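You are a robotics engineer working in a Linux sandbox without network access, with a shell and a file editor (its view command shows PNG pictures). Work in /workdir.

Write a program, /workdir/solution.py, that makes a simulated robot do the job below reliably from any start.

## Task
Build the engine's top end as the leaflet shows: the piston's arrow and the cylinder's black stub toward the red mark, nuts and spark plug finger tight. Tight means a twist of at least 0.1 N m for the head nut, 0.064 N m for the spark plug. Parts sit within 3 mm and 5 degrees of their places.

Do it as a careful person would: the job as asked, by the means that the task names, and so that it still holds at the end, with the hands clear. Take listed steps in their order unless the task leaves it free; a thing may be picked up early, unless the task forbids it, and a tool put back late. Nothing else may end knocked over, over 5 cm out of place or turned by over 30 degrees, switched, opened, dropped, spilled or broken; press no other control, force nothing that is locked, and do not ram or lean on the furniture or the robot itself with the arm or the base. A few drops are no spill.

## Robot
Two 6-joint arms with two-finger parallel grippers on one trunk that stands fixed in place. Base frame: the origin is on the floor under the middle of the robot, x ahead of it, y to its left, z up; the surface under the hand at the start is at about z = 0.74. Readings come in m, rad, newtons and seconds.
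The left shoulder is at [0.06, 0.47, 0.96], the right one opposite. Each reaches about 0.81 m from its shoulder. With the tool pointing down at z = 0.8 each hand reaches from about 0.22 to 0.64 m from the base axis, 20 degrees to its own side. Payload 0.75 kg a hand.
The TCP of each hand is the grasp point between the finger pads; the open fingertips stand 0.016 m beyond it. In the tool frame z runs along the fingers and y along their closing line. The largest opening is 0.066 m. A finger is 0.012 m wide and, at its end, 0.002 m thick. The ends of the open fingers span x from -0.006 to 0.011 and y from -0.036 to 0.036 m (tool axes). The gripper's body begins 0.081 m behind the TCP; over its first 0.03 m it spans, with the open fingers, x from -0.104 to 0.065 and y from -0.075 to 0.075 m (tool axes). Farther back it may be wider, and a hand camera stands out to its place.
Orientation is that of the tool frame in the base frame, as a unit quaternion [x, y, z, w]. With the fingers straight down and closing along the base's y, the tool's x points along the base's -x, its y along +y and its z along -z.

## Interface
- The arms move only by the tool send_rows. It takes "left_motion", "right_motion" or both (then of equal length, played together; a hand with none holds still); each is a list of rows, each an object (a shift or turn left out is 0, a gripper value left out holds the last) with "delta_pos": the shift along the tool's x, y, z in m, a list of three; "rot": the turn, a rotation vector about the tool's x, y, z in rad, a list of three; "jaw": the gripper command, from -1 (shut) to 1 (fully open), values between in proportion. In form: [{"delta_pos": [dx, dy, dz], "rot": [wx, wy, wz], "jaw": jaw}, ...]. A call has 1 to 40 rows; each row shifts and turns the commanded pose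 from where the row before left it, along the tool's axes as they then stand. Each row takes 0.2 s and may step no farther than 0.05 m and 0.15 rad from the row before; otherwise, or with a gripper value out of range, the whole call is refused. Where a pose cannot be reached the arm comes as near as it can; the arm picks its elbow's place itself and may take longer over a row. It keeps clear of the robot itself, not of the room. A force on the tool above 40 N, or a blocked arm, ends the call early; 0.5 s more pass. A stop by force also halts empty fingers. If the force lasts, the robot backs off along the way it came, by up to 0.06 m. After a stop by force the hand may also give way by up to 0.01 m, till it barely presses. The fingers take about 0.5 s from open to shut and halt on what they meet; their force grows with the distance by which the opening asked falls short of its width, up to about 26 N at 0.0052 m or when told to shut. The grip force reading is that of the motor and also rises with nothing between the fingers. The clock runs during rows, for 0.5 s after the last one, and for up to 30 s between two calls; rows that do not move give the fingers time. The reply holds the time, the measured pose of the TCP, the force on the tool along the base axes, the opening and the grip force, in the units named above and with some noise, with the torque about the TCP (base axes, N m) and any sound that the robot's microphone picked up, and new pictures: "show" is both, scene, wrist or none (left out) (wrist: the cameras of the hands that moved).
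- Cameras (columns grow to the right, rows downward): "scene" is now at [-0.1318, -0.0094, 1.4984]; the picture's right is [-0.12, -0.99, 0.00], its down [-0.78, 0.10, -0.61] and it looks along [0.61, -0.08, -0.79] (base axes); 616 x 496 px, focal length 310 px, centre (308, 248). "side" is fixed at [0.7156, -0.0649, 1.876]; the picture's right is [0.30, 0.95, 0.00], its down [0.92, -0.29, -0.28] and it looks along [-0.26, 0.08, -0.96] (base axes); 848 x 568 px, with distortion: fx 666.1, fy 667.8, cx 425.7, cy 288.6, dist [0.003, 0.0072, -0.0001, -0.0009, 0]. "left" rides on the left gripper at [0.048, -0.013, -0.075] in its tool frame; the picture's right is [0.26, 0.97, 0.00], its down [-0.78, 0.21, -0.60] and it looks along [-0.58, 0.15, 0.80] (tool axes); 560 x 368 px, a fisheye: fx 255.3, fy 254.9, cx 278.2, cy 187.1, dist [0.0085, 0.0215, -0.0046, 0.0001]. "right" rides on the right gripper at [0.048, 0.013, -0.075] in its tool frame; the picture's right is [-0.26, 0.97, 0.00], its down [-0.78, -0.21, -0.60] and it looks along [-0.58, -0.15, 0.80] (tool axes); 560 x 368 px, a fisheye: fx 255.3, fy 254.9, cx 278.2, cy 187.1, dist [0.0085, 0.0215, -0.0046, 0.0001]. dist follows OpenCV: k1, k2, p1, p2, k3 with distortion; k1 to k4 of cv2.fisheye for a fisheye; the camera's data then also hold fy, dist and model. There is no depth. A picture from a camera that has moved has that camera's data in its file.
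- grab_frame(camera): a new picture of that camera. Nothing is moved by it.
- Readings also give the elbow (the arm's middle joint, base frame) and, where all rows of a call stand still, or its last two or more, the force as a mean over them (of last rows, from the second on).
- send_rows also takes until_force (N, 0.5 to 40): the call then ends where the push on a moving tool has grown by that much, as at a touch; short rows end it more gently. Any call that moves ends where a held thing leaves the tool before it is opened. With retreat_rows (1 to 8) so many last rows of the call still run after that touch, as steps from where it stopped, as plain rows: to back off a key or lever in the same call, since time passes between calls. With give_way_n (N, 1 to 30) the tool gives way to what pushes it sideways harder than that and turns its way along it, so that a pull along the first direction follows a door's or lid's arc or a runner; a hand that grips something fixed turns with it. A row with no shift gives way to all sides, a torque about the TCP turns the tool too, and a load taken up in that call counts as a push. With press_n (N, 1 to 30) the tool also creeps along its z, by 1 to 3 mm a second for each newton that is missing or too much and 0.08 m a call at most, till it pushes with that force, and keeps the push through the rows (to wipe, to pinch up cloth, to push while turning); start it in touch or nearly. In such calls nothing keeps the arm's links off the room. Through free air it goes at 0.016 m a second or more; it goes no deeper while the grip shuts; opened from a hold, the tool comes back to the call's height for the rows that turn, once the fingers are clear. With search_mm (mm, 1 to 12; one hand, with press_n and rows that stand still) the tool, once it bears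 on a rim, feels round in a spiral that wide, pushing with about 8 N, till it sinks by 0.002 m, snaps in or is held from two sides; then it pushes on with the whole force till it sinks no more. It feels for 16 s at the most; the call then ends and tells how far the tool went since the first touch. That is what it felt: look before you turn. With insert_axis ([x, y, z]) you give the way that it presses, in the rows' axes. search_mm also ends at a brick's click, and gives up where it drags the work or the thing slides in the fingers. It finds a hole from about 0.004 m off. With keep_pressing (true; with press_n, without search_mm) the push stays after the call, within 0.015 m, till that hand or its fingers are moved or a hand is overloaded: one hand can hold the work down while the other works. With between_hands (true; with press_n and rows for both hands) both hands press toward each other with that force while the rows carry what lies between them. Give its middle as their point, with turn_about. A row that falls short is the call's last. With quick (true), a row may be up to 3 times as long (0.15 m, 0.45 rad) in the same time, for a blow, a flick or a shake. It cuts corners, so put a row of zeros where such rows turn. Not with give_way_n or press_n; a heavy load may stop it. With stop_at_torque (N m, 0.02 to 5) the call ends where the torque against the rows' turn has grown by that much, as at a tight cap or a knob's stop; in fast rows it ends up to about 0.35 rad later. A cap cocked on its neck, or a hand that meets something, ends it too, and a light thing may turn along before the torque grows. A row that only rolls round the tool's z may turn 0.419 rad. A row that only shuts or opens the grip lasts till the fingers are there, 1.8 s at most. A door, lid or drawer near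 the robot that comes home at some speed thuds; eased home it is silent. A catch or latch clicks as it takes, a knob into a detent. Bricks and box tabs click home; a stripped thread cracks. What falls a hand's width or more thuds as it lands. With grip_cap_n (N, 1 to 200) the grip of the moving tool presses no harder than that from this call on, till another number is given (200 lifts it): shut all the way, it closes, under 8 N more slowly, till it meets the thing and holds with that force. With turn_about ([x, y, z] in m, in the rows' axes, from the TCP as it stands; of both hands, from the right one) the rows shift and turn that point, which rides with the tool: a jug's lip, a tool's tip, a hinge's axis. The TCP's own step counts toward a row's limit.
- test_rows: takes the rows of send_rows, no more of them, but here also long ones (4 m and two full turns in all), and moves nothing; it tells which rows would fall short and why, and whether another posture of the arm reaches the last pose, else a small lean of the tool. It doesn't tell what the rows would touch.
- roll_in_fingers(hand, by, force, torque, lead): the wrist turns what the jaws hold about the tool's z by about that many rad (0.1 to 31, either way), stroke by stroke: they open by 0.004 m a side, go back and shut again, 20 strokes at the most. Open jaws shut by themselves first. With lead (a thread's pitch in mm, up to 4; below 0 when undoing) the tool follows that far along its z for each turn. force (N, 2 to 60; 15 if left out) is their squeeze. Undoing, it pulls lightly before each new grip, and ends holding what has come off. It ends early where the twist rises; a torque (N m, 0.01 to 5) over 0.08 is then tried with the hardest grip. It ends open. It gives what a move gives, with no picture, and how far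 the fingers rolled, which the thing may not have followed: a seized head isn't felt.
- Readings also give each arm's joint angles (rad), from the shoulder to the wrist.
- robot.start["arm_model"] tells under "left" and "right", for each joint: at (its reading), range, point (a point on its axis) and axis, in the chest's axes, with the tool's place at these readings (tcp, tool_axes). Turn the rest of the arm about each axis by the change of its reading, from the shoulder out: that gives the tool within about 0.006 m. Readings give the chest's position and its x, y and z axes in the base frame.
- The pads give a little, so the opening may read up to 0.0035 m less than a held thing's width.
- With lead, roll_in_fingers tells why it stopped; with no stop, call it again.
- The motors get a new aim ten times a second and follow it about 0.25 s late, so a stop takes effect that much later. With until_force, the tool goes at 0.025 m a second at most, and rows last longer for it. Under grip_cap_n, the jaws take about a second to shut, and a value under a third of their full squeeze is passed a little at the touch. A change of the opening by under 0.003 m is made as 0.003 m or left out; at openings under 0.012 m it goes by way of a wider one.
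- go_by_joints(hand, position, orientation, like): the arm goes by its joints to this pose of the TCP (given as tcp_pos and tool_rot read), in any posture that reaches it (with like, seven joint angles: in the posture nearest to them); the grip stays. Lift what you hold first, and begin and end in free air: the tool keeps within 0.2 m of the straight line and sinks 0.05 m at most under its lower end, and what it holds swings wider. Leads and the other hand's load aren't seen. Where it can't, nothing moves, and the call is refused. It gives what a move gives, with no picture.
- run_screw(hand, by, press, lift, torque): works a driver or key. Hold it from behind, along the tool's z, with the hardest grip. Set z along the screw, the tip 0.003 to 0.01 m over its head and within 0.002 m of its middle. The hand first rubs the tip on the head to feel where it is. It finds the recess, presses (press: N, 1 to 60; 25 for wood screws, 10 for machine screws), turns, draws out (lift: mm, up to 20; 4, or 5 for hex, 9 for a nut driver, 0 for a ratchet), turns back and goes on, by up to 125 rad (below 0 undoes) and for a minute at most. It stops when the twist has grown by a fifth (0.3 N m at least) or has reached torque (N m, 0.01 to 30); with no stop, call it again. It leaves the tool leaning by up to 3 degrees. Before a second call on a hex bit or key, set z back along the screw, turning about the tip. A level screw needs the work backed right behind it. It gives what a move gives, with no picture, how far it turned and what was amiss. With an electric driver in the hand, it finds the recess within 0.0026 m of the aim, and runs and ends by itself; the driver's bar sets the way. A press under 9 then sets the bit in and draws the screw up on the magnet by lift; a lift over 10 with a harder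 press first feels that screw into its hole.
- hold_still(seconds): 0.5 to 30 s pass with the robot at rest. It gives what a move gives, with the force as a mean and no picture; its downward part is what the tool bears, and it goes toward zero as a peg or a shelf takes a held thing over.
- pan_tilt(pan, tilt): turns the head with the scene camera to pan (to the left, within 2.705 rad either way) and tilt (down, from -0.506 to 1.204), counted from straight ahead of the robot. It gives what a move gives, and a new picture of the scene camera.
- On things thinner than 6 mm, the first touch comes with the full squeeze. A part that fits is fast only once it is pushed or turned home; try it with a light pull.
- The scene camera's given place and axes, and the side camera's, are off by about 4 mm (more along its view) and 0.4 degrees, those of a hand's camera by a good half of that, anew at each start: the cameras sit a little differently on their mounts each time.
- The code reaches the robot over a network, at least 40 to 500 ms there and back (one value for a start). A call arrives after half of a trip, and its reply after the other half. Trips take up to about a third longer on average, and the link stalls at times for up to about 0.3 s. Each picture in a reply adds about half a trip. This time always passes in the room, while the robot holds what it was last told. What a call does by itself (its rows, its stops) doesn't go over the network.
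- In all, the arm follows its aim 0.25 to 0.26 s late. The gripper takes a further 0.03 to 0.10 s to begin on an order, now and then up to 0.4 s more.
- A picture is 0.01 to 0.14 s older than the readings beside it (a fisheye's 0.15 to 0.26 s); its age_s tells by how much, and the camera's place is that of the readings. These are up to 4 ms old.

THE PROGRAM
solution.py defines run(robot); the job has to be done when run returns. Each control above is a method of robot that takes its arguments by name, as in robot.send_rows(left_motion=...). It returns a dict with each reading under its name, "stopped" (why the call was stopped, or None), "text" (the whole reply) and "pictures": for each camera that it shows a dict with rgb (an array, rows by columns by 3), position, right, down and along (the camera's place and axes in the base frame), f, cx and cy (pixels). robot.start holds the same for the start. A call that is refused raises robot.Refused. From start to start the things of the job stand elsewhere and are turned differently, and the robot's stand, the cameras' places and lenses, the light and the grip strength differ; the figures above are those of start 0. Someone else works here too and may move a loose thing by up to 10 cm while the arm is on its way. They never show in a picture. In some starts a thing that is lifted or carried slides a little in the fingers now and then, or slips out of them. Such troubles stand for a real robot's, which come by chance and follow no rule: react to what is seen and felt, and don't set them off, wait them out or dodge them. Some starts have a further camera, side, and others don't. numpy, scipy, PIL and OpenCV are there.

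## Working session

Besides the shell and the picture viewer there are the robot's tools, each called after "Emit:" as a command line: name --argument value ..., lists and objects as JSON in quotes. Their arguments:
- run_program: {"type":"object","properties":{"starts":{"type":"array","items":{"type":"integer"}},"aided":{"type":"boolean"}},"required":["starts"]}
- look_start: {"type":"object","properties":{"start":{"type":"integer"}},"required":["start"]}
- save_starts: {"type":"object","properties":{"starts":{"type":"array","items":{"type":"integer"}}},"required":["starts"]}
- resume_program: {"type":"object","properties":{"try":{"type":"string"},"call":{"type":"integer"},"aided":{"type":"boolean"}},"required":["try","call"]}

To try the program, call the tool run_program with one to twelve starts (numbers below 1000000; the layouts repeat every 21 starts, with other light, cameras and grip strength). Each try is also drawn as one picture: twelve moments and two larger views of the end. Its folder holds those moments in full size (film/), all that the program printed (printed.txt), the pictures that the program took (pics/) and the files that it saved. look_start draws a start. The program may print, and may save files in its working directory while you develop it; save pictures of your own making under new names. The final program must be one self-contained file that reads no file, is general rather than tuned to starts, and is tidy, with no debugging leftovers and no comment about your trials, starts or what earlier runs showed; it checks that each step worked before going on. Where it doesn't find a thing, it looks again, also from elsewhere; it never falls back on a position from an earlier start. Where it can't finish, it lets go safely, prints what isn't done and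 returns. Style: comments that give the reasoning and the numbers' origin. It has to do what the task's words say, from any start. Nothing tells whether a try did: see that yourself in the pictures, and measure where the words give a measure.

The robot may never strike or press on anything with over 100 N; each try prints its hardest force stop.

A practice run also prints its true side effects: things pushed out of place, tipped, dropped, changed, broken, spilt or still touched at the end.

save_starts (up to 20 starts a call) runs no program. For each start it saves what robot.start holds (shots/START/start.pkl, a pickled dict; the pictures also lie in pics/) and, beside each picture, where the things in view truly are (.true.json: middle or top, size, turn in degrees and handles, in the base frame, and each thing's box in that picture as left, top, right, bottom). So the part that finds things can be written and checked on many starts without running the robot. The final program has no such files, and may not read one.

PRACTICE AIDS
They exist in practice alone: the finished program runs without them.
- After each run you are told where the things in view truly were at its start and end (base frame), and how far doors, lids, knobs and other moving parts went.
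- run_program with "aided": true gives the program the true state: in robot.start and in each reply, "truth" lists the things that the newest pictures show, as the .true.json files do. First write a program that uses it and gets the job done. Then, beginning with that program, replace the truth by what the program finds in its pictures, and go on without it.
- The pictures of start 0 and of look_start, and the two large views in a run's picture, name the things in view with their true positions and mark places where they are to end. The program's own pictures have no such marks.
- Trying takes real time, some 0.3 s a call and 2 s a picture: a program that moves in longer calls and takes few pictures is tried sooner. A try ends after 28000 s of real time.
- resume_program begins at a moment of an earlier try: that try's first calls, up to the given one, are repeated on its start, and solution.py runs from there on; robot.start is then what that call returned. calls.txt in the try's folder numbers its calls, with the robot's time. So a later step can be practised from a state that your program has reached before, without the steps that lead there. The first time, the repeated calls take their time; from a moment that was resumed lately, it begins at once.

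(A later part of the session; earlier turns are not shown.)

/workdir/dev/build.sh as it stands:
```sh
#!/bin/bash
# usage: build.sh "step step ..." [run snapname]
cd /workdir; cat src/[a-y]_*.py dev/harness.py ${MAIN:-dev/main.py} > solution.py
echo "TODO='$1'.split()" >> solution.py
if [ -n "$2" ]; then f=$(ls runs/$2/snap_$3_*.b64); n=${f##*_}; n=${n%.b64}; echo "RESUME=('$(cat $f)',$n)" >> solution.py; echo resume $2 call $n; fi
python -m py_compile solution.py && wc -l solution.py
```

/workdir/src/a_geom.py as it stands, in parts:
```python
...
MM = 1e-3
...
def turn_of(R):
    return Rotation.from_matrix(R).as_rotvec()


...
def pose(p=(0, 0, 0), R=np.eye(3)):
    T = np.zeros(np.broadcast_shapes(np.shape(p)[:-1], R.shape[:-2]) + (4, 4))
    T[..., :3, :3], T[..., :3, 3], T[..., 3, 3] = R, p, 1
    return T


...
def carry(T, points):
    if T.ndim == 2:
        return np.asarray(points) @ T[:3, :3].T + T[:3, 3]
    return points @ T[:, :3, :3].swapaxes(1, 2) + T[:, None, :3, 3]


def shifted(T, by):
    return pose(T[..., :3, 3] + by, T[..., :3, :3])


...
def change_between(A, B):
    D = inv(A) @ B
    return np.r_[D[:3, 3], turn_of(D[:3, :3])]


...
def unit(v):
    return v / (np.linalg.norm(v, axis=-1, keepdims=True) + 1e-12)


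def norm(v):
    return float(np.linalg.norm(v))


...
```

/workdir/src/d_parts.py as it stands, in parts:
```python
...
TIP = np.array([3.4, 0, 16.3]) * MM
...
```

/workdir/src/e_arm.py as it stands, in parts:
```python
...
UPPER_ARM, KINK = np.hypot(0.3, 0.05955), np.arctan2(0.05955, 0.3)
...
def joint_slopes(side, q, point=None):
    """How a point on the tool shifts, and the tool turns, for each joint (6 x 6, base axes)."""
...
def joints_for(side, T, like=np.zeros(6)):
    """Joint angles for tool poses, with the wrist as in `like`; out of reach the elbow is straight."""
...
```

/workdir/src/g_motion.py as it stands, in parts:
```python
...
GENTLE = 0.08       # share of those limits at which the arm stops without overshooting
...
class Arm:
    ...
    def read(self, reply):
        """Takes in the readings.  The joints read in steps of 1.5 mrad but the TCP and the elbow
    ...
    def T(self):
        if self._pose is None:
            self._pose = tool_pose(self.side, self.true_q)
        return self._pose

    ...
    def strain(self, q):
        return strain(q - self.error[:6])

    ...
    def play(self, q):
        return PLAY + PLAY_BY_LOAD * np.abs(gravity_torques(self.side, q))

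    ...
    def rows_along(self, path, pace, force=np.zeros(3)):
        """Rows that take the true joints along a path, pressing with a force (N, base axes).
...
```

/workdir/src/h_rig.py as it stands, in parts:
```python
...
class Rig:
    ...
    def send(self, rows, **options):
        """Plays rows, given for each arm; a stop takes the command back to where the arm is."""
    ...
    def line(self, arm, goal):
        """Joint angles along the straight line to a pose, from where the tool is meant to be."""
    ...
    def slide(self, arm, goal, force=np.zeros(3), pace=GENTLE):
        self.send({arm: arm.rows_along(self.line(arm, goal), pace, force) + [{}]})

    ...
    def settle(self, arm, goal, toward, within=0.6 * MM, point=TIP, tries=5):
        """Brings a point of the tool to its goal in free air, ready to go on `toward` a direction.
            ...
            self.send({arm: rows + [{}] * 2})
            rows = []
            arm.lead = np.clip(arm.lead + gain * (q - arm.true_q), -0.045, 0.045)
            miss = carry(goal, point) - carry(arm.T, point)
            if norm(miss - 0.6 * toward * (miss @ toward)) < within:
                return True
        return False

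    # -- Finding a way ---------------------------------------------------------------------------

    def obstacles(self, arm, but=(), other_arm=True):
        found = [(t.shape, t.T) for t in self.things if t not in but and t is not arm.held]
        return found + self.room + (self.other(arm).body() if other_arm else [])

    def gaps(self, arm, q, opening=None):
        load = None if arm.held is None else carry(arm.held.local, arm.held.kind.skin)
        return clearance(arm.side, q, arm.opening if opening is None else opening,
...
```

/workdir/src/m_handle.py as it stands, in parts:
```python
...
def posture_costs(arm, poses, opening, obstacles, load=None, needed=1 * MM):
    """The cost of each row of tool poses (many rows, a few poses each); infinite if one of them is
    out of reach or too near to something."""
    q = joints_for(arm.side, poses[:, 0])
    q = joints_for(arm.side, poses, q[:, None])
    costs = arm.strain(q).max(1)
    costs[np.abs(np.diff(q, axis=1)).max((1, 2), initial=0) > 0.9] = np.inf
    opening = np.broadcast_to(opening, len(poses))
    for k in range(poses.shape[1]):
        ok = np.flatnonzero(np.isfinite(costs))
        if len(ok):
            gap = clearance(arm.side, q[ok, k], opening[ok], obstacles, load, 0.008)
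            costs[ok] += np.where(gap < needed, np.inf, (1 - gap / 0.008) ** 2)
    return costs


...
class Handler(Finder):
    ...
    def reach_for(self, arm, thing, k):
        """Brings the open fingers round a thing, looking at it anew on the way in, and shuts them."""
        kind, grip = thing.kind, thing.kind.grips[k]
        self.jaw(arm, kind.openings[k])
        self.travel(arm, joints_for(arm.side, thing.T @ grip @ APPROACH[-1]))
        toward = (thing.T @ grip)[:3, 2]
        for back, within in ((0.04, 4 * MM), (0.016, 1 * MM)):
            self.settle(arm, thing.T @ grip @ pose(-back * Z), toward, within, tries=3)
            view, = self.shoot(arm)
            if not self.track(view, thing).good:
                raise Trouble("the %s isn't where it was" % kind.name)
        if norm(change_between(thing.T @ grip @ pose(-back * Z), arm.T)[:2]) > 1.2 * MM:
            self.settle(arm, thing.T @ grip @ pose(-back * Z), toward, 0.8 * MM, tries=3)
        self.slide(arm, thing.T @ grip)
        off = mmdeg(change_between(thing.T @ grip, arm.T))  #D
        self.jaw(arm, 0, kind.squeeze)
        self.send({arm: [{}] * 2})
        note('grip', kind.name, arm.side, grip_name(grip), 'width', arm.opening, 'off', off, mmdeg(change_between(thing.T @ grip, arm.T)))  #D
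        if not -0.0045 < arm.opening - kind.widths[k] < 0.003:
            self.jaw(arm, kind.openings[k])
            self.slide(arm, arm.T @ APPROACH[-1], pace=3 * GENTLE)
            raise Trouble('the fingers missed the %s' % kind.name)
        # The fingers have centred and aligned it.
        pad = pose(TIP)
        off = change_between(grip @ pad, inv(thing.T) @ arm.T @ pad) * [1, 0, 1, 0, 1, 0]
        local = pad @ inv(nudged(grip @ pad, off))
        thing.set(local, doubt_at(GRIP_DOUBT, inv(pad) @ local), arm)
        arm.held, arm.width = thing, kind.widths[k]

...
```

```bash
cd /workdir; cat src/p_job.py; cat dev/main.py dev/harness.py dev/m_resp.py
```

```text
# ----------------------------------------------------------------------------------------------
# Assembling.  Seats and targets are poses of a part in the engine's frame.
# ----------------------------------------------------------------------------------------------

PISTON_RADIUS = 17.7 * MM
# Where a part catches on a rim, it is tried so far to each side (mm) of where it seems to belong.
SEARCH = [(0, 0), (0, 0), (0, 0.9), (0, -0.9), (0.9, 0), (-0.9, 0)]


class Assembler(Handler):
    def goal_costs(self, arm, thing, seats, way_in, grips=slice(None)):
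        """For each seat and grip: the cost of bringing a part there along the vector `way_in`, and
        of letting go of it."""
        kind = thing.kind
        tools = self.engine.T @ seats[:, None] @ (kind.grips[grips] if thing.parent is not arm
                                                  else inv(thing.local)[None])
        tools, back = tools.reshape(-1, 1, 4, 4), -self.engine.T[:3, :3] @ way_in
        widths = np.tile(kind.widths[grips] if thing.parent is not arm else [arm.width], len(seats))
        obstacles = self.obstacles(arm, [thing], other_arm=False)
        costs = posture_costs(arm, shifted(tools, np.outer([1, 0.6, 0.3, 0], back)), widths, obstacles, needed=0)
        costs += 0.5 * posture_costs(arm, tools @ APPROACH, widths + RELEASE, obstacles, needed=-1.5 * MM)
        return costs.reshape(len(seats), -1)

    def bring(self, arm, thing, seats, way_in, sights):
        """Fetches a part and holds it before the best of its seats, which it returns.  The other
        hand's camera is set to watch the points `sights` of the engine."""
        if arm.held is not thing:
            self.fetch(thing, arm, self.goal_costs(arm, thing, seats, way_in).min(0) + thing.kind.costs)
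        self.check_hold(arm, self.shoot(arm))
        costs = self.goal_costs(arm, thing, seats, way_in)[:, 0]
        note('bring', thing.kind.name, costs.min())  #D
        if np.isinf(costs.min()):
            raise Trouble("the %s can't reach its place as it is held" % thing.kind.name)
        seat = seats[costs.argmin()]
        goal = joints_for(arm.side, self.engine.T @ shifted(seat, -way_in) @ inv(thing.local))
        if self.gaps(arm, goal[None])[0] < 0.015:
            self.park(self.other(arm))
        self.travel(arm, goal)
        self.watch(self.other(arm), carry(self.engine.T, sights))
        self.check_hold(arm, self.look_at_work(arm))
        return seat

    def watch(self, arm, points):
        try:
            self.travel(arm, self.vantage(arm, points, 0.15, slope=25 * DEG))
        except Stopped:
            raise
        except Trouble:
            self.park(arm)      # the working hand's own camera will do

    def look_at_work(self, arm):
        views = self.shoot(arm, self.other(arm))
        for view in views:
            self.track(view, self.engine, 0.38)
        self.track(views[1], arm, 0.55)
        return views

    def holding_at(self, arm, target):
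        """The tool's pose that puts the held part at a target."""
        return self.engine.T @ target @ inv(arm.held.local)

    def short_of(self, thing, target):
        """The shift that would still take a part to a target."""
        return target[:3, 3] - (inv(self.engine.T) @ thing.T)[:3, 3]

    def align(self, arm, target, toward, point=np.zeros(3)):
        """Holds the part at a target in free air, once the pictures agree that it is there."""
        thing = arm.held
        for _ in range(4):
            self.settle(arm, self.holding_at(arm, target), self.engine.T[:3, :3] @ toward,
                        point=carry(thing.local, point), tries=4)
            self.check_hold(arm, self.look_at_work(arm), 0.15)
            miss = carry(target, point) - carry(inv(self.engine.T) @ thing.T, point)
            note('align', mmdeg(change_between(self.engine.T @ target, thing.T)), 'sd', mmdeg(np.sqrt(np.diag(self.belief.doubt_between(self.engine, thing)))), truth_off(self, thing))  #D
            if norm(miss - 0.6 * toward * (miss @ toward)) < 0.8 * MM:
                return

    def enter(self, arm, entry, toward, depth, point=np.zeros(3)):
        """Takes the held part past the pose `entry`, where it meets its guides, and `depth` in."""
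        thing, side = arm.held, np.cross(Y if toward[2] else Z, toward)
        for a, b in SEARCH:
            target = shifted(entry, (a * side + b * np.cross(toward, side)) * MM)
            self.align(arm, shifted(target, -0.004 * toward), toward, point)
            self.slide(arm, self.holding_at(arm, shifted(target, depth * toward)))
            short = self.short_of(thing, shifted(target, depth * toward)) @ toward
            if short < 0.45 * depth:
                # The readings alone can't tell entering from sliding in the fingers.
                self.check_hold(arm, self.look_at_work(arm), 1.0)
                short = self.short_of(thing, shifted(target, depth * toward)) @ toward
            note('enter', thing.kind.name, (a, b), 'short', short / MM, mmdeg(change_between(self.engine.T @ entry, thing.T)), truth_off(self, thing))  #D
            if short < 0.45 * depth:
                return
            self.slide(arm, shifted(arm.T, self.engine.T[:3, :3] @ toward * -0.008))
        raise Trouble("the %s doesn't go in" % thing.kind.name)

    def advance(self, arm, target, toward, forces=(0, 0, 3, 6)):
        """Takes the held part on along its guides, pressing harder if it sticks; returns by how
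        much it falls short of the target."""
        thing, ahead = arm.held, self.engine.T[:3, :3] @ toward
        for force in forces:
            while True:
                before = self.short_of(thing, target) @ toward
                step = min(before, 0.02)
                self.slide(arm, self.holding_at(arm, shifted(target, (step - before) * toward)), force * ahead)
                short = self.short_of(thing, target) @ toward
                note('advance F', force, mmdeg(change_between(self.engine.T @ target, thing.T)))  #D
                if short < 1.2 * MM:
                    return short
                if before - short < 0.4 * step:
                    break
        return short

    def stack(self, thing, seat_mm, entry_mm, drop_mm):
        """Puts a part on from above: it meets its guides at the height `entry_mm`, and is let go
        `drop_mm` over its seat."""
        arm, rise = self.right, (STUD_TOP + 12 - seat_mm - drop_mm) * MM
        sights = np.array([(*stud, z) for stud in STUDS for z in (entry_mm - 10, entry_mm)]) * MM
        low = self.bring(arm, thing, pose((seat_mm + drop_mm) * MM * Z) @ thing.kind.turns, -rise * Z, sights)
        seat = shifted(low, -drop_mm * MM * Z)
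        self.settle(arm, self.holding_at(arm, shifted(low, rise * Z)), -Z, 2 * MM, tries=3)
        self.enter(arm, shifted(seat, (entry_mm - seat_mm) * MM * Z), -Z, 0.008)
        short = self.advance(arm, low, -Z)
        self.check_hold(arm, self.look_at_work(arm))  #D
        note('sunk', short, mmdeg(change_between(self.engine.T @ seat, thing.T)), truth_off(self, thing))  #D
        self.let_go(arm, seat, doubt(np.array([1, 1, 3]), np.array([4, 4, 2])), self.engine)
        for view in self.look_at_work(arm):
            self.track(view, thing)
        note('placed', mmdeg(change_between(seat, thing.local)), truth_off(self, thing))  #D

    def fit_pin(self, pin, piston):
        """From the robot's side: as far as the fingers can follow it, then on with their tips."""
        arm = self.left
        toward = Y * np.sign(self.engine.T[0, 1])
        home = pose(EYE * MM * Z, rz(np.pi / 2))
        sights = np.array([(x, -PISTON_RADIUS / MM * toward[1], EYE + z) for x in (-5, 5) for z in (-5, 5)]) * MM
        low = self.bring(arm, pin, shifted(home, -0.0175 * toward) @ PIN.turns, 0.032 * toward, sights - 0.003 * toward)
        for view in self.look_at_work(arm):
            self.track(view, piston)
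        hole = carry(inv(self.engine.T) @ piston.T, PIN_HOLE * MM * Z - PISTON_RADIUS * toward)
        note('hole', hole / MM, mmdeg(change_between(pose((0, 0, (EYE - PIN_HOLE) * MM)), piston.local)))  #D
        entry = pose(hole - 0.016 * toward, low[:3, :3])
        self.enter(arm, entry, toward, 0.007, 0.016 * toward @ low[:3, :3])
        short = self.advance(arm, low, toward)
        self.check_hold(arm, self.look_at_work(arm))
        note('pin in', short, mmdeg(change_between(self.engine.T @ low, pin.T)), truth_off(self, pin), truth_off(self, piston))  #D
        self.let_go(arm, inv(self.engine.T) @ pin.T, doubt(1.5, 3), self.engine)
        for view in self.look_at_work(arm):
            self.track(view, pin)
        note('pin let go', mmdeg(change_between(low, pin.local)), truth_off(self, pin))  #D
        self.push_pin(arm, pin, toward)

    def push_pin(self, arm, pin, toward):
        """Pushes with a corner of the shut fingers, which follows the pin into the piston's hole."""
        ahead = self.engine.T[:3, :3] @ toward
        end = pin.T[:3, 3] - 0.016 * ahead
        last = carry(self.engine.T, EYE * MM * Z - 0.016 * toward)
        R = np.array([swing(X, ahead) @ rx(roll * DEG) @ ry(-pitch * DEG) @ rz(flip) @ DOWN
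                      for roll in range(-90, 91, 15) for pitch in (40, 50, 60) for flip in (0, np.pi)])
        corners = np.insert(FINGER[:2], 1, 0, axis=1) * MM
        corner = corners[np.argmax(corners @ (ahead @ R).T, axis=0)]
        tools = pose(-np.einsum('nij,nj->ni', R, corner), R)
        poses = np.stack([shifted(tools, p) for p in (end - 0.025 * ahead, end, last - 0.005 * ahead)], 1)
        costs = posture_costs(arm, poses, 0.0, self.obstacles(arm, [pin]))
        k = np.argmin(costs + 0.5 * np.linalg.norm(joints_for(arm.side, poses[:, 0]) - arm.true_q, axis=1))
        if np.isinf(costs[k]):
            raise Trouble("the fingers can't get at the pin")
        self.jaw(arm, 0)
        self.travel(arm, joints_for(arm.side, poses[k, 0]))
        for back in (0.015, 0.005):
            self.settle(arm, shifted(tools[k], end - back * ahead), ahead, point=corner[k])
            for view in self.look_at_work(arm):
                self.track(view, pin)
            end = pin.T[:3, 3] - 0.016 * ahead
        for force in (0, 3, 6, 10):
            self.slide(arm, shifted(tools[k], last), force * ahead)
            short = (last - carry(arm.T, corner[k])) @ ahead
            self.look_at_work(arm)  #D
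            note('push', force, (last - carry(arm.T, corner[k])) / MM, truth_off(self, pin))  #D
            if short < 0.8 * MM:
                break
        self.slide(arm, shifted(tools[k], last - 0.03 * ahead), pace=2 * GENTLE)
        pin.set(pose(EYE * MM * Z, rz(np.pi / 2)), doubt(1, 1), self.engine)
        self.look_at_work(arm)  #D
        note('pushed', truth_off(self, pin))  #D

    # -- Threads ---------------------------------------------------------------------------------

    def best_stroke(self, arm, thing, top, bottom, grips, widths):
        """The grip and the headings for turning a part: (grip, first heading, angle of a stroke).

        The hand can't stand upright so far from its shoulder, so it leans and swings round the
        thread's axis, clockwise by a sixth or a third of a turn.
        """
        headings = np.arange(0, 360, 10) * DEG
        tools = np.stack([self.engine.T @ T @ pose(R=rz(-headings))[:, None] @ grips for T in (top, bottom)], 2)
        costs = posture_costs(arm, tools.reshape(-1, 2, 4, 4), np.tile(widths + 0.008, len(headings)),
                              self.obstacles(arm, [thing], other_arm=False), needed=-1 * MM)
        costs = costs.reshape(len(headings), -1)
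        q = joints_for(arm.side, tools[:, :, 0])
        costs[np.abs(np.roll(q, -1, 0) - q).max(2) > 0.6] = np.inf
        arcs = np.array([np.max([np.roll(costs, -k, 0) for k in range(steps + 1)], axis=0) + extra
                         for steps, extra in ((6, 1.5), (12, 0.0))])
        return arcs, -headings

    def screw(self, thing, at, start_mm, end_mm, pitch_mm):
        arm, kind = self.right, thing.kind
        top, bottom = (pose(np.r_[at, z] * MM) for z in (start_mm, end_mm))
        plain = np.flatnonzero(np.isfinite(kind.costs))
        arcs, headings = self.best_stroke(arm, thing, top, bottom, kind.grips, kind.widths)
        self.fetch(thing, arm, arcs[0].min(0) + kind.costs)
        self.check_hold(arm, self.shoot(arm))
        arcs, headings = self.best_stroke(arm, thing, top, top, inv(thing.local)[None], np.array([arm.width]))
        long, k, _ = np.unravel_index(arcs.argmin(), arcs.shape)
        note('first stroke', arcs.min(), long, headings[k] / DEG)  #D
        entry = top @ pose(R=rz(headings[k]))
        sights = np.array([(*at, z) for z in (end_mm + 5, start_mm, start_mm + 10)]) * MM + 0.012 * Y
        self.bring(arm, thing, entry[None], -0.025 * Z, sights)
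        self.settle(arm, self.holding_at(arm, shifted(entry, 0.015 * Z)), -Z, 2 * MM, tries=3)
        self.align(arm, shifted(entry, 0.004 * Z), -Z)
        self.slide(arm, self.holding_at(arm, shifted(entry, -0.006 * Z)))
        self.check_hold(arm, self.look_at_work(arm))
        note('set on', mmdeg(change_between(self.engine.T @ entry, thing.T)), truth_off(self, thing))  #D
        arc = (60, 120)[long] * DEG
        path = [arm.meant]
        for a in np.linspace(0, arc, 13)[1:]:
            path.append(joints_for(arm.side, self.holding_at(arm, shifted(entry, -0.006 * Z) @ pose(R=rz(-a))), path[-1]))
        self.send({arm: arm.rows_along(path[1:], 0.5) + [{}]})
        self.check_hold(arm, self.look_at_work(arm))
        note('turned', mmdeg(change_between(self.engine.T @ entry, thing.T)), truth_off(self, thing), arm.opening)  #D
        height = (inv(self.engine.T) @ thing.T)[2, 3]
        self.let_go(arm, pose(np.r_[np.array(at) * MM, height], rz(headings[k] - arc)), doubt(1, 4), self.engine)
        for view in self.look_at_work(arm):
            self.track(view, thing)
        note('let go', mmdeg(change_between(entry, thing.local)), truth_off(self, thing))  #D
        grips = np.flatnonzero((kind.costs == 0) & (kind.grips[:, 1, 1] > 0.99))
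        arcs, headings = self.best_stroke(arm, thing, top, bottom, kind.grips[grips], kind.widths[grips])
        long, k, g = np.unravel_index(arcs.argmin(), arcs.shape)
        arc, grip, width = (60, 120)[long] * DEG, kind.grips[grips[g]], kind.widths[grips[g]]
        note('strokes', arcs.min(), long, headings[k] / DEG, grip_name(grip))  #D

        def tool(a, down=0.0):
            return self.engine.T @ pose(np.r_[np.array(at) * MM, thing.local[2, 3] - down], rz(headings[k] - a)) @ grip

        def swing_round(angles, down):
            path = [arm.meant]
            for a, d in zip(angles, down):
                path.append(joints_for(arm.side, tool(a, d), path[-1]))
            return path[1:]

        self.jaw(arm, width + 0.011)
        self.travel(arm, joints_for(arm.side, tool(0) @ APPROACH[-1]))
        self.settle(arm, tool(0) @ pose(-0.015 * Z), tool(0)[:3, 2], 1 * MM)
        self.slide(arm, tool(0))
        for stroke in range(STROKES):
            off = change_between(tool(0), arm.T)
            self.jaw(arm, 0)
            shut = arm.opening
            path = swing_round(np.linspace(0, arc, 13)[1:], np.linspace(1, 2, 12) * MM)
            taus = []
            for part in (path[:6], path[6:]):
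                self.send({arm: arm.rows_along(part, 0.7)})
                taus.append((round(arm.opening / MM, 1), round(float(arm.torque @ arm.T[:3, 2]), 2), round(float(arm.torque[2]), 2)))
            end = change_between(tool(arc), arm.T)
            self.jaw(arm, width + 0.011)
            path = swing_round(np.linspace(arc, 0, 13)[1:], np.zeros(12))
            self.send({arm: arm.rows_along(path[:-1], 1.0) + arm.rows_along(path[-1:], 0.4) + [{}]})
            arm.lead += 0.7 * (arm.meant - arm.true_q)
            thing.local = thing.local @ pose(R=rz(-arc))
            thing.loosen(doubt(np.array([0.1, 0.1, 0.8]), np.array([0.5, 0.5, 12])))
            for view in self.look_at_work(arm):
                self.track(view, thing)
            note('stroke', stroke, 'off', mmdeg(off), 'shut', shut / MM, taus, 'end', mmdeg(end), 'z', thing.local[2, 3] / MM, truth_off(self, thing))  #D
            self.slide(arm, tool(0))
        self.slide(arm, arm.T @ APPROACH[-1], pace=2 * GENTLE)


STROKES = 14


class Job(Assembler):
    head_camera = None
RESUME=None
def setup(robot):
    job=Job(robot)
    for arm in job.arms: job.park(arm)
    job.find_engine(job.overview()); note('engine',job.engine.T[:3,3],heading(job.engine.T[:3,0])/DEG)
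    E=job.engine.T[:3,3]
    job.room.append((Shape().prism(box(300,900),0,300,edges='').done(),pose((E[0]+0.37,0.35,TABLE),ry(0.25))))
    job.room.append((Shape().prism(box(2000,100),0,1500,edges='').done(),pose((0.5,-0.70,0))))
    for arm in job.arms:
        job.calibrate(arm); job.park(arm); note('cal',arm.side,arm.error[:6]/DEG,arm.error[6:12]*1e3,job.engine.T[:3,3])
    from_truth(job,robot.start['truth']); job.overview(); from_truth(job,DEV['truth']['last'])
    return job
def steps(job):
    part=lambda k:[t for t in job.things if t.kind is k][0]
    def nut(i):
        free=[t for t in job.things if t.kind is NUT and t.parent is not job.engine]
        job.screw(min(free,key=lambda t:abs(norm(t.middle-SHOULDER['right'])-0.45)+(t.T[2,2]<0.8)),STUDS[i],STUD_TOP,162.6,1.25)
    return dict(
      gasket=lambda:job.stack(part(BASE_GASKET),DECK,STUD_TOP,8),
      piston=lambda:job.stack(part(PISTON),EYE-PIN_HOLE,EYE+8.6,3),
      pin=lambda:job.fit_pin(part(PIN),part(PISTON)),
      cylinder=lambda:job.stack(part(CYLINDER),DECK+SHEET,STUD_TOP,-1),
      copper=lambda:job.stack(part(HEAD_GASKET),DECK+SHEET+54,STUD_TOP,8),
      head=lambda:job.stack(part(HEAD),DECK+2*SHEET+54,STUD_TOP,-1),
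      nut0=lambda:nut(0),nut1=lambda:nut(1),nut2=lambda:nut(2),nut3=lambda:nut(3),
      plug=lambda:job.screw(part(PLUG),(0,0),169.1,158.9,1.25))
def main(robot):
    if RESUME: job=restore(robot,*RESUME)
    else: job=setup(robot); snapshot(job,'setup')
    for name in TODO:
        note('=====',name); steps(job)[name](); snapshot(job,name)

# ---------------- dev harness ----------------
import pickle, time, traceback, base64, zlib
np.set_printoptions(linewidth=200,suppress=True,precision=3)
DEV=dict(lines=[],fits=[],calls=0,t=0,truth={},sends=[],cpu=0)
def note(*a):
    DEV['lines'].append('%4d %4.0f '%(DEV['calls'],DEV['t'])+' '.join(('%.4g'%x if isinstance(x,float) else str(x)) for x in a))
def mmdeg(c): return '['+' '.join('%.1f'%x for x in np.r_[c[:3]*1e3,c[3:]/DEG])+']'
def grip_name(G):
    z=G[:3,2]; y=G[:3,1]; x=np.cross(y,Z)
    return 'at%s az%.0f p%.0f'%(np.round(carry(G,TIP)*1e3),heading(x)/DEG,np.arctan2(z@x,-z[2])/DEG)
NAMES={'base gasket':'green base gasket','head gasket':'copper head gasket','piston':'piston','pin':'wrist pin','cylinder':'finned cylinder','head':'cylinder head','nut':'head nut','plug':'spark plug'}
def truth_off(job,thing):
    c=[t for t in DEV['truth'].get('last',[]) if t['name']==NAMES[thing.kind.name]]
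    if not c: return ''
    m=thing.middle if thing.kind is not CYLINDER else carry(thing.T,[0,0,0.027])
    t=min(c,key=lambda t:norm(t['centre']-m))
    return 'TRUE %s yaw %s tilt %s est-true %s'%(np.round(carry(inv(job.engine.T),t['centre'])*1e3),t['yaw'],t['tilt'],np.round((m-t['centre'])*1e3,1))
class Spy:
    def __init__(s,r): s._r=r; s.start=r.start; s.Refused=r.Refused
    def __getattr__(s,n):
        f=getattr(s._r,n)
        def g(**k):
            r=f(**k); DEV['calls']+=1; DEV['t']=r.get('t',DEV['t'])
            if r.get('truth'): DEV['truth']['last']=r['truth']
            for c,p in r.get('pictures',{}).items(): p['name']='%03d_%s'%(DEV['calls'],c)
            if r.get('stopped'): note('STOPPED',r['stopped'])
            for l in r['text'].split('\n'):
                if l and not l.startswith(('t:','left_','right_','chest','head pan','left joints','right joints','truth','taken')) and not r.get('pictures'): note('TEXT',l[:200])
            DEV['reply']={a:b for a,b in r.items() if a not in('pictures','text')}
            return r
        return g
_vi=View.__init__
def _init(s,p): _vi(s,p); s.pic=p
View.__init__=_init
def _label(f): return f.kind.name if getattr(f,'kind',None) else 'hand '+f.side if isinstance(f,Arm) else 'engine' if f.shape is ENGINE else 'board'
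def _shape_key(sh):
    for k,v in globals().items():
        if v is sh: return k
        if isinstance(v,Kind) and v.shape is sh: return k+'.shape'
    return None
PICS={}
_track=Rig.track
def track(s,view,frame,*a,**k):
    prior=inv(view.camera.T)@frame.T
    f=_track(s,view,frame,*a,**k); own=frame is view.camera.parent
    name=view.pic.get('name','000')
    if name not in PICS: PICS[name]={**view.pic,'rgb':cv2.imencode('.png',view.rgb)[1]}
    hands={id(a.shape):'hand_shape(%.1f)'%(a.opening/MM) for a in s.arms}
    key=lambda sh: hands.get(id(sh)) or _shape_key(sh)
    DEV['fits'].append(dict(pic=name,what=_label(frame),shape=key(frame.shape),T=f.T,prior=prior,cov=f.cov,score=f.score,count=f.count,good=f.good,surprise=f.surprise,cam=view.camera.T,covers=[(key(sh),T) for sh,T in view.covers],truth=DEV['truth'].get('last'),held=isinstance(getattr(frame,'parent',None),Arm)))
    if not own or not f.good: note('  fit',name,_label(frame),'%.2f n%d s%.1f'%(f.score,f.count,f.surprise),'' if f.good else 'BAD',mmdeg(change_between(prior,f.T)))
    return f
Rig.track=track
_send=Rig.send
def send(s,rows,**k):
    q0={a.side:a.q for a in rows}
    try: return _send(s,rows,**k)
    finally:
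        for a in rows: DEV['sends'].append(dict(call=DEV['calls'],side=a.side,q0=q0[a.side],q=a.q,aim=a.aim,lead=a.lead.copy(),meant=a.meant-a.bias,rows=len(rows[a]),T=a.T,reply=DEV.get('reply')))
Rig.send=send
_settle=Rig.settle
def settle(s,arm,goal,toward,within=0.6*MM,point=TIP,tries=5):
    n=DEV['calls']; r=_settle(s,arm,goal,toward,within,point,tries)
    if within<=1*MM: note('  settle',arm.side,DEV['calls']-n,'calls',r,mmdeg(np.r_[carry(arm.T,point)-carry(goal,point),turn_of(arm.T[:3,:3]@goal[:3,:3].T)]))
    return r
Rig.settle=settle
def from_truth(job,truth):
    kinds={NAMES[k.name]:k for k in (BASE_GASKET,HEAD_GASKET,PISTON,PIN,CYLINDER,HEAD,NUT,PLUG)}
    for t in truth:
        c=np.array(t['centre']); yaw=t['yaw']*DEG; k=kinds.get(t['name'])
        if 'board' in t['name']:
            sh=PIN_BOARD if 'piston' in t['name'] else PLUG_BOARD
            if not any(x.shape is sh for x in job.things): job.things.append(Thing(job.belief,sh,pose((c[0],c[1],TABLE),rz(yaw)),flat_doubt(1,1)))
        if k is None or any(x.kind is k and (k is not NUT or norm(x.middle-c)<0.012) for x in job.things): continue
        if k is PIN: T=pose(c,rz(yaw+np.pi/2)); cov=doubt(1.5,2)
        elif t['tilt']>60: T=pose(c,rz(yaw)@ry(np.pi/2))@pose(-k.shape.middle); cov=doubt(2,30)
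        else: T=pose(c,rz(yaw+(k is NUT)*np.pi/6))@pose(-k.shape.middle*[0,0,1]); cov=doubt(1.5,np.array([1,1,0])*t['tilt']*0.6+1)
        job.things.append(Thing(job.belief,k.shape,T,cov,k))
import io
def _named():
    g=globals(); d={}
    for k,v in g.items():
        if isinstance(v,(Shape,Kind,type)): d[k]=v
        if isinstance(v,Kind): d[k+'.shape']=v.shape
    return d
def snapshot(job,name):
    ids={id(v):k for k,v in _named().items()}; ids[id(job.robot)]='ROBOT'
    f=io.BytesIO(); p=pickle.Pickler(f); p.persistent_id=lambda o: ids.get(id(o)); p.dump(job)
    open('snap_%s_%d.b64'%(name,DEV['calls']),'w').write(base64.b64encode(zlib.compress(f.getvalue())).decode()); note('SNAP',name)
def restore(robot,text,calls):
    d={**_named(),'ROBOT':robot}; u=pickle.Unpickler(io.BytesIO(zlib.decompress(base64.b64decode(text)))); u.persistent_load=d.get
    DEV['calls']=calls; DEV['truth']['last']=robot.start.get('truth',[]); return u.load()
def dump():
    open('notes.txt','w').write('\n'.join(DEV['lines'])+'\n')
    pickle.dump(dict(fits=DEV['fits'],sends=DEV['sends'],pics=PICS,extra=DEV.get('extra')),open('dev.pkl','wb'))
def run(robot):
    t0=time.process_time()
    try: main(Spy(robot))
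    except Exception:
        import sys; e=sys.exc_info(); tb="EXC %r at "%e[1]+" < ".join("%s:%d"%(f.name,f.lineno) for f in traceback.extract_tb(e[2])[::-1][:6]); note(tb); print(tb)
    finally:
        note('END cpu',time.process_time()-t0); print(DEV['lines'][-1]); dump()
def settle2(self, arm, goal, toward, within, point, pace, run, okgain, tries=6):
    before = shifted(goal, -run * toward)
    path = self.line(arm, before)
    back = path[-1]; q = joints_for(arm.side, goal, back)
    way = np.where(q > back, 1, -1)
    rows = arm.rows_along(path[:-1], 2 * GENTLE) if len(path) > 1 else []
    for n,gain in enumerate([1.0] + [0.7] * (tries - 1)):
        rows += arm.rows_along([back - way * (0.003 + 0.3 * arm.play(q)), back], 2*GENTLE)+arm.rows_along([q], pace)
        self.send({arm: rows + [{}] * 2})
        rows = []
        miss = carry(goal, point) - carry(arm.T, point)
        ok = norm(miss - 0.6 * toward * (miss @ toward)) < within
        t = turn_of(goal[:3,:3]@arm.T[:3,:3].T); t=t*max(0,1-0.008/norm(t))
        step = np.linalg.solve(joint_slopes(arm.side,q,carry(arm.T,point)),np.r_[miss,t])
        arm.lead = np.clip(arm.lead + (okgain if ok else gain) * step, -0.045, 0.045)
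        if ok: return n+1
    return 9
def main(robot):
    job=Job(robot); arm=job.right; arm.error[:]=0
    job.park(job.left)
    rng=np.random.default_rng(int(robot.start['right_tcp_pos'][0]*1e4)+int(abs(robot.start['pictures']['scene']['position'][0])*1e5))
    # free air, 0.13 m to the right of the engine in waist angle
    W=pose(SHOULDER['right'])@pose(R=rz(-0.45))@pose(-SHOULDER['right'])
    Ps=[W@pose((0.44,-0.07,0.925),rz(0.8)@DOWN),W@pose((0.46,-0.045,0.925),rz(0.8)@ry(-0.7)@DOWN),W@pose((0.46,-0.045,0.90),rz(1.57)@ry(-0.4)@DOWN)]
    for i,P in enumerate(Ps):
        q=joints_for('right',shifted(P,0.03*Z)); job.send({arm:arm.rows_along([q],0.7)})
        for name in ('A','B','C','D'):
            res=[]; ns=[]
            for k in range(6):
                G=shifted(P,np.r_[rng.normal(0,0.003,2),0]); n=DEV['calls']; pace=GENTLE if name!='C' else GENTLE/2
                job.slide(arm,shifted(G,np.r_[rng.normal(0,0.002,2),0.015]),pace=0.2)
                if name=='A': job.settle(arm,G,-Z)
                else: settle2(job,arm,G,-Z,0.6*MM,TIP,pace,0.006,0.0 if name!='D' else 0.5)
                ns.append(DEV['calls']-n-1); m=[]
                for d in (0.005,0.012):
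                    job.slide(arm,shifted(G,-d*Z),pace=pace); m.append(carry(arm.T,TIP)-carry(shifted(G,-d*Z),TIP))
                res.append(m)
            res=np.array(res)*1e3
            print(i,name,ns,'rms lat %.2f %.2f  z %.2f %.2f  max %.1f'%(*np.sqrt((res[:,:,:2]**2).sum(2).mean(0)),*np.sqrt((res[:,:,2]**2).mean(0)),np.linalg.norm(res[:,0,:2],axis=1).max()))
```

```bash
cd /workdir; python - <<'EOF'
import re
s=open('src/h_rig.py').read()
a=s.index('    def settle('); b=s.index('    # -- Finding a way')
new='''    def settle(self, arm, goal, toward, within=0.6 * MM, point=TIP, tries=6):
        """Brings a point of the tool to its goal in free air, ready to go on `toward` a direction.

        Each try is a run-up of 6 mm along that direction, so the joints' play is always taken up
        alike; what is left of the miss then tells by how much the command has to lead.
        """
        *path, back = self.line(arm, shifted(goal, -0.006 * toward))
        q = joints_for(arm.side, goal, back)
        beyond = back - np.where(q > back, 1, -1) * (0.003 + 0.3 * arm.play(q))
        rows = arm.rows_along(path, 2 * GENTLE) if path else []
        for gain in [1.0] + [0.7] * (tries - 1):
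            rows += arm.rows_along([beyond, back], 2 * GENTLE) + arm.rows_along([q], GENTLE)
            self.send({arm: rows + [{}] * 2})
            rows, miss = [], carry(goal, point) - carry(arm.T, point)
            if norm(miss - 0.6 * toward * (miss @ toward)) < within:
                return True
            # A turn of under half a degree does no harm and isn't worth upsetting the wrist for.
            twist = turn_of(goal[:3, :3] @ arm.T[:3, :3].T)
            twist -= unit(twist) * min(norm(twist), 0.008)
            step = np.linalg.solve(joint_slopes(arm.side, q, carry(arm.T, point)), np.r_[miss, twist])
            arm.lead = np.clip(arm.lead + gain * step, -0.045, 0.045)
        return False

'''
open('src/h_rig.py','w').write(s[:a]+new+s[b:])
s=open('src/m_handle.py').read()
s=s.replace('''    costs = arm.strain(q).max(1)
''','''    # A stretched arm follows its command less well: 4 to 5 mm off in height against 1 mm.
    costs = (arm.strain(q) + 2.5 * np.maximum(1 - (q[..., 2] - KINK - 0.25) / 0.9, 0) ** 2).max(1)
''')
s=s.replace('''        if norm(change_between(thing.T @ grip @ pose(-back * Z), arm.T)[:2]) > 1.2 * MM:
            self.settle(arm, thing.T @ grip @ pose(-back * Z), toward, 0.8 * MM, tries=3)
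        self.slide(arm, thing.T @ grip)
''','''        if norm(change_between(thing.T @ grip @ pose(-back * Z), arm.T)[:2]) > 2 * MM:
            self.settle(arm, thing.T @ grip @ pose(-back * Z), toward, 1 * MM, tries=3)
        self.settle(arm, thing.T @ grip, toward, 0.9 * MM, tries=3)
''')
open('src/m_handle.py','w').write(s)
s=open('dev/harness.py').read()
s=s.replace('point=TIP,tries=5)','point=TIP,tries=6)')
open('dev/harness.py','w').write(s)
EOF
dev/build.sh "gasket piston pin cylinder copper head nut0"
```

```text
1907 solution.py
```

Emit:
run_program --starts '[1,5,8,13,3,6]' --aided true

```text
start 1: the program ran to its end; ended at 377 s after 135 calls; force stops 0; side effects: none; picture: runs/013_start1/film.png
truly, at the start (base frame, m): piston middle [0.375, -0.056, 0.761], turned -133.0 degrees; wrist pin middle [0.362, 0.216, 0.766], turned -113.0 degrees; green base gasket middle [0.406, 0.327, 0.763], turned -113.0 degrees; finned cylinder middle [0.55, 0.245, 0.777], turned -28.0 degrees; copper head gasket middle [0.382, -0.246, 0.763], turned -91.0 degrees; cylinder head middle [0.654, -0.357, 0.751], turned 68.0 degrees; head nut middle [0.305, -0.447, 0.748], turned -94.0 degrees; head nut middle [0.283, -0.272, 0.748], turned 51.0 degrees; head nut middle [0.315, -0.116, 0.748], turned 32.0 degrees; head nut middle [0.337, -0.493, 0.748], turned 68.0 degrees; spark plug middle [0.436, -0.148, 0.752], turned 119.0 degrees; piston parts board middle [0.434, 0.251, 0.752], turned -113.0 degrees; head parts board middle [0.436, -0.306, 0.753], turned -91.0 degrees
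truly, at the end (base frame, m): piston middle [0.463, -0.045, 0.866], turned -91.0 degrees; wrist pin middle [0.362, 0.216, 0.766], turned -113.0 degrees; green base gasket middle [0.462, -0.045, 0.833], turned -90.0 degrees; finned cylinder middle [0.55, 0.245, 0.777], turned -28.0 degrees; copper head gasket middle [0.382, -0.246, 0.763], turned -91.0 degrees; cylinder head middle [0.654, -0.357, 0.751], turned 68.0 degrees; head nut middle [0.305, -0.447, 0.748], turned -94.0 degrees; head nut middle [0.283, -0.272, 0.748], turned 51.0 degrees; head nut middle [0.315, -0.116, 0.748], turned 32.0 degrees; head nut middle [0.337, -0.493, 0.748], turned 68.0 degrees; spark plug middle [0.436, -0.148, 0.752], turned 119.0 degrees; piston parts board middle [0.434, 0.251, 0.752], turned -113.0 degrees; head parts board middle [0.436, -0.306, 0.753], turned -91.0 degrees; top end leaflet middle [0.752, 0.123, 0.873], turned -100.0 degrees
EXC Trouble('the fingers missed the pin') at reach_for:1343 < take:1352 < fetch:1465 < bring:1519 < fit_pin:1627 < <lambda>:1896
 135  376 END cpu 14.64

start 5: the program ran to its end; ended at 732 s after 306 calls; force stops 0; side effects: none; picture: runs/013_start5/film.png
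truly, at the start (base frame, m): piston middle [0.399, 0.377, 0.757], turned -17.0 degrees; wrist pin middle [0.396, 0.15, 0.766], turned -90.0 degrees; green base gasket middle [0.393, 0.27, 0.763], turned -90.0 degrees; finned cylinder middle [0.579, 0.101, 0.773], turned 3.0 degrees; copper head gasket middle [0.428, -0.244, 0.763], turned -92.0 degrees; cylinder head middle [0.309, -0.238, 0.751], turned 65.0 degrees; head nut middle [0.346, -0.142, 0.748], turned -14.0 degrees; head nut middle [0.406, -0.507, 0.748], turned -86.0 degrees; head nut middle [0.462, -0.419, 0.758], turned -65.0 degrees; head nut middle [0.442, -0.491, 0.748], turned 167.0 degrees; spark plug middle [0.595, -0.426, 0.748], turned 54.0 degrees; piston parts board middle [0.448, 0.21, 0.752], turned -90.0 degrees; head parts board middle [0.481, -0.306, 0.753], turned -92.0 degrees
truly, at the end (base frame, m): piston middle [0.463, -0.045, 0.866], turned -90.0 degrees; wrist pin middle [0.464, -0.044, 0.865], turned -90.0 degrees; green base gasket middle [0.463, -0.046, 0.833], turned 90.0 degrees; finned cylinder middle [0.463, -0.05, 0.86], turned -89.0 degrees; copper head gasket middle [0.464, -0.046, 0.888], turned -90.0 degrees; cylinder head middle [0.316, -0.336, 0.751], turned 62.0 degrees; head nut middle [0.346, -0.142, 0.748], turned -14.0 degrees; head nut middle [0.406, -0.507, 0.748], turned -86.0 degrees; head nut middle [0.462, -0.419, 0.758], turned -65.0 degrees; head nut middle [0.442, -0.491, 0.748], turned 167.0 degrees; spark plug middle [0.595, -0.426, 0.748], turned 54.0 degrees; head parts board middle [0.481, -0.306, 0.753], turned -92.0 degrees; piston parts board middle [0.448, 0.21, 0.752], turned -90.0 degrees
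EXC Trouble("the head isn't where it was") at reach_for:1332 < take:1352 < fetch:1465 < bring:1519 < stack:1609 < <lambda>:1899
 306  732 END cpu 35.55

start 8: the program ran to its end; ended at 210 s after 83 calls; force stops 0; side effects: none; picture: runs/013_start8/film.png
truly, at the start (base frame, m): piston middle [0.474, -0.058, 0.765], turned 83.0 degrees; wrist pin middle [0.366, 0.098, 0.766], turned -93.0 degrees; green base gasket middle [0.37, 0.218, 0.763], turned -93.0 degrees; finned cylinder middle [0.546, 0.032, 0.773], turned -69.0 degrees; copper head gasket middle [0.393, -0.34, 0.763], turned -90.0 degrees; cylinder head middle [0.399, -0.143, 0.759], turned 92.0 degrees; head nut middle [0.275, -0.33, 0.748], turned -8.0 degrees; head nut middle [0.541, -0.459, 0.758], turned -133.0 degrees; head nut middle [0.304, -0.456, 0.748], turned -99.0 degrees; spark plug middle [0.584, -0.415, 0.748], turned 68.0 degrees; head parts board middle [0.448, -0.4, 0.753], turned -90.0 degrees; folded blue t-shirt middle [0.48, 0.704, 0.769], turned -89.0 degrees; folded blue t-shirt middle [0.488, 0.695, 0.749], turned -91.0 degrees; piston parts board middle [0.422, 0.155, 0.752], turned -93.0 degrees
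truly, at the end (base frame, m): piston middle [0.474, -0.058, 0.765], turned 83.0 degrees; wrist pin middle [0.366, 0.098, 0.766], turned -93.0 degrees; green base gasket middle [0.462, -0.145, 0.833], turned -90.0 degrees; finned cylinder middle [0.546, 0.032, 0.773], turned -69.0 degrees; copper head gasket middle [0.393, -0.34, 0.763], turned -90.0 degrees; cylinder head middle [0.399, -0.143, 0.759], turned 92.0 degrees; head nut middle [0.275, -0.33, 0.748], turned -8.0 degrees; head nut middle [0.541, -0.459, 0.758], turned -133.0 degrees; head nut middle [0.304, -0.456, 0.748], turned -99.0 degrees; spark plug middle [0.584, -0.415, 0.748], turned 68.0 degrees; piston parts board middle [0.422, 0.155, 0.752], turned -93.0 degrees; top end leaflet middle [0.752, 0.056, 0.873], turned -96.0 degrees; head parts board middle [0.448, -0.4, 0.753], turned -90.0 degrees; folded blue t-shirt middle [0.48, 0.704, 0.769], turned -89.0 degrees; folded blue t-shirt middle [0.488, 0.695, 0.749], turned -91.0 degrees
EXC Trouble('no place to look from') at vantage:1191 < inspect:1269 < fetch:1459 < bring:1519 < stack:1609 < <lambda>:1895
  83  210 END cpu 13.4

start 13: the program ran to its end; ended at 305 s after 123 calls; force stops 0; side effects: te piston is still touched; picture: runs/013_start13/film.png
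truly, at the start (base frame, m): piston middle [0.537, 0.071, 0.757], turned 78.0 degrees; wrist pin middle [0.405, 0.183, 0.766], turned -95.0 degrees; green base gasket middle [0.412, 0.303, 0.763], turned -95.0 degrees; finned cylinder middle [0.318, 0.032, 0.767], turned 98.0 degrees; copper head gasket middle [0.468, -0.221, 0.763], turned -80.0 degrees; cylinder head middle [0.31, -0.155, 0.751], turned 102.0 degrees; head nut middle [0.369, -0.267, 0.748], turned -37.0 degrees; head nut middle [0.374, -0.166, 0.748], turned 30.0 degrees; head nut middle [0.465, -0.419, 0.748], turned 0.0 degrees; head nut middle [0.287, -0.466, 0.748], turned 121.0 degrees; spark plug middle [0.592, -0.402, 0.748], turned -66.0 degrees; head parts board middle [0.532, -0.27, 0.753], turned -80.0 degrees; piston parts board middle [0.462, 0.238, 0.752], turned -95.0 degrees
truly, at the end (base frame, m): piston middle [0.302, -0.062, 0.81], turned 0.0 degrees; wrist pin middle [0.405, 0.183, 0.766], turned -95.0 degrees; green base gasket middle [0.463, -0.045, 0.833], turned 90.0 degrees; finned cylinder middle [0.318, 0.032, 0.767], turned 98.0 degrees; copper head gasket middle [0.468, -0.221, 0.763], turned -80.0 degrees; cylinder head middle [0.31, -0.155, 0.751], turned 102.0 degrees; head nut middle [0.369, -0.267, 0.748], turned -37.0 degrees; head nut middle [0.374, -0.166, 0.748], turned 30.0 degrees; head nut middle [0.465, -0.419, 0.748], turned 0.0 degrees; head nut middle [0.287, -0.466, 0.748], turned 121.0 degrees; spark plug middle [0.592, -0.402, 0.748], turned -66.0 degrees; head parts board middle [0.532, -0.27, 0.753], turned -80.0 degrees; piston parts board middle [0.462, 0.238, 0.752], turned -95.0 degrees; top end leaflet middle [0.705, 0.114, 0.873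], turned -86.0 degrees
EXC Trouble("the piston can't reach its place as it is held") at bring:1524 < stack:1609 < <lambda>:1895 < main:1906 < run:1871
 123  305 END cpu 12.29

start 3: the program ran to its end; ended at 266 s after 102 calls; force stops 1, the hardest at 40 N; side effects: te piston is still touched; picture: runs/013_start3/film.png
truly, at the start (base frame, m): piston middle [0.422, -0.132, 0.757], turned 60.0 degrees; wrist pin middle [0.424, 0.131, 0.766], turned -105.0 degrees; green base gasket middle [0.453, 0.247, 0.763], turned -105.0 degrees; finned cylinder middle [0.543, 0.143, 0.777], turned 56.0 degrees; copper head gasket middle [0.423, -0.291, 0.763], turned -89.0 degrees; cylinder head middle [0.52, -0.255, 0.761], turned 143.0 degrees; head nut middle [0.328, -0.315, 0.748], turned -118.0 degrees; head nut middle [0.659, -0.224, 0.748], turned 166.0 degrees; head nut middle [0.366, -0.023, 0.748], turned 20.0 degrees; head nut middle [0.534, -0.375, 0.758], turned 19.0 degrees; spark plug middle [0.483, -0.36, 0.758], turned -163.0 degrees; piston parts board middle [0.49, 0.175, 0.752], turned -105.0 degrees; head parts board middle [0.479, -0.351, 0.753], turned -89.0 degrees
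truly, at the end (base frame, m): piston middle [0.512, -0.093, 0.936], turned -89.0 degrees; wrist pin middle [0.424, 0.131, 0.766], turned -105.0 degrees; green base gasket middle [0.513, -0.096, 0.833], turned -90.0 degrees; finned cylinder middle [0.543, 0.143, 0.777], turned 56.0 degrees; copper head gasket middle [0.423, -0.291, 0.763], turned -89.0 degrees; cylinder head middle [0.52, -0.255, 0.761], turned 143.0 degrees; head nut middle [0.328, -0.315, 0.748], turned -118.0 degrees; head nut middle [0.659, -0.224, 0.748], turned 166.0 degrees; head nut middle [0.366, -0.023, 0.748], turned 20.0 degrees; head nut middle [0.534, -0.375, 0.758], turned 19.0 degrees; spark plug middle [0.483, -0.36, 0.758], turned -163.0 degrees; piston parts board middle [0.49, 0.175, 0.752], turned -105.0 degrees; top end leaflet middle [0.768, 0.094, 0.873], turned -91.0 degrees; head parts board middle [0.479, -0.351, 0.753], turned -89.0 degrees
EXC Stopped('stopped in row 8 (right hand): the force on the tool passed its limit at 40 N (the readings are from after the stop); the commanded pose is now the measured one') at send:996 < send:1830 < settle:1035 < settle:1836 < stack:1611 < <lambda>:1895
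 102  266 END cpu 11.9

start 6: the program ran to its end; ended at 255 s after 98 calls; force stops 0; side effects: te piston is still touched; picture: runs/013_start6/film.png
truly, at the start (base frame, m): piston middle [0.336, -0.07, 0.757], turned 66.0 degrees; wrist pin middle [0.451, 0.16, 0.766], turned -83.0 degrees; green base gasket middle [0.433, 0.278, 0.763], turned -83.0 degrees; finned cylinder middle [0.528, 0.379, 0.772], turned 165.0 degrees; copper head gasket middle [0.393, -0.24, 0.763], turned -90.0 degrees; cylinder head middle [0.35, -0.515, 0.751], turned 175.0 degrees; head nut middle [0.36, -0.139, 0.748], turned 66.0 degrees; head nut middle [0.297, -0.253, 0.748], turned -165.0 degrees; head nut middle [0.517, -0.191, 0.758], turned 4.0 degrees; head nut middle [0.706, -0.312, 0.748], turned 145.0 degrees; spark plug middle [0.583, -0.398, 0.748], turned 118.0 degrees; piston parts board middle [0.495, 0.226, 0.752], turned -83.0 degrees; head parts board middle [0.448, -0.3, 0.753], turned -90.0 degrees
truly, at the end (base frame, m): piston middle [0.343, -0.085, 0.798], turned 66.0 degrees; wrist pin middle [0.451, 0.16, 0.766], turned -83.0 degrees; green base gasket middle [0.463, -0.045, 0.833], turned 90.0 degrees; finned cylinder middle [0.528, 0.379, 0.772], turned 165.0 degrees; copper head gasket middle [0.393, -0.24, 0.763], turned -90.0 degrees; cylinder head middle [0.35, -0.515, 0.751], turned 175.0 degrees; head nut middle [0.36, -0.139, 0.748], turned 66.0 degrees; head nut middle [0.297, -0.253, 0.748], turned -165.0 degrees; head nut middle [0.517, -0.191, 0.758], turned 4.0 degrees; head nut middle [0.706, -0.312, 0.748], turned 145.0 degrees; spark plug middle [0.583, -0.398, 0.748], turned 118.0 degrees; head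 parts board middle [0.448, -0.3, 0.753], turned -90.0 degrees; piston parts board middle [0.495, 0.226, 0.752], turned -83.0 degrees; top end leaflet middle [0.751, 0.298, 0.873], turned -92.0 degrees
EXC Trouble("the piston can't reach its place as it is held") at bring:1524 < stack:1609 < <lambda>:1895 < main:1906 < run:1871
  98  255 END cpu 10.97
```

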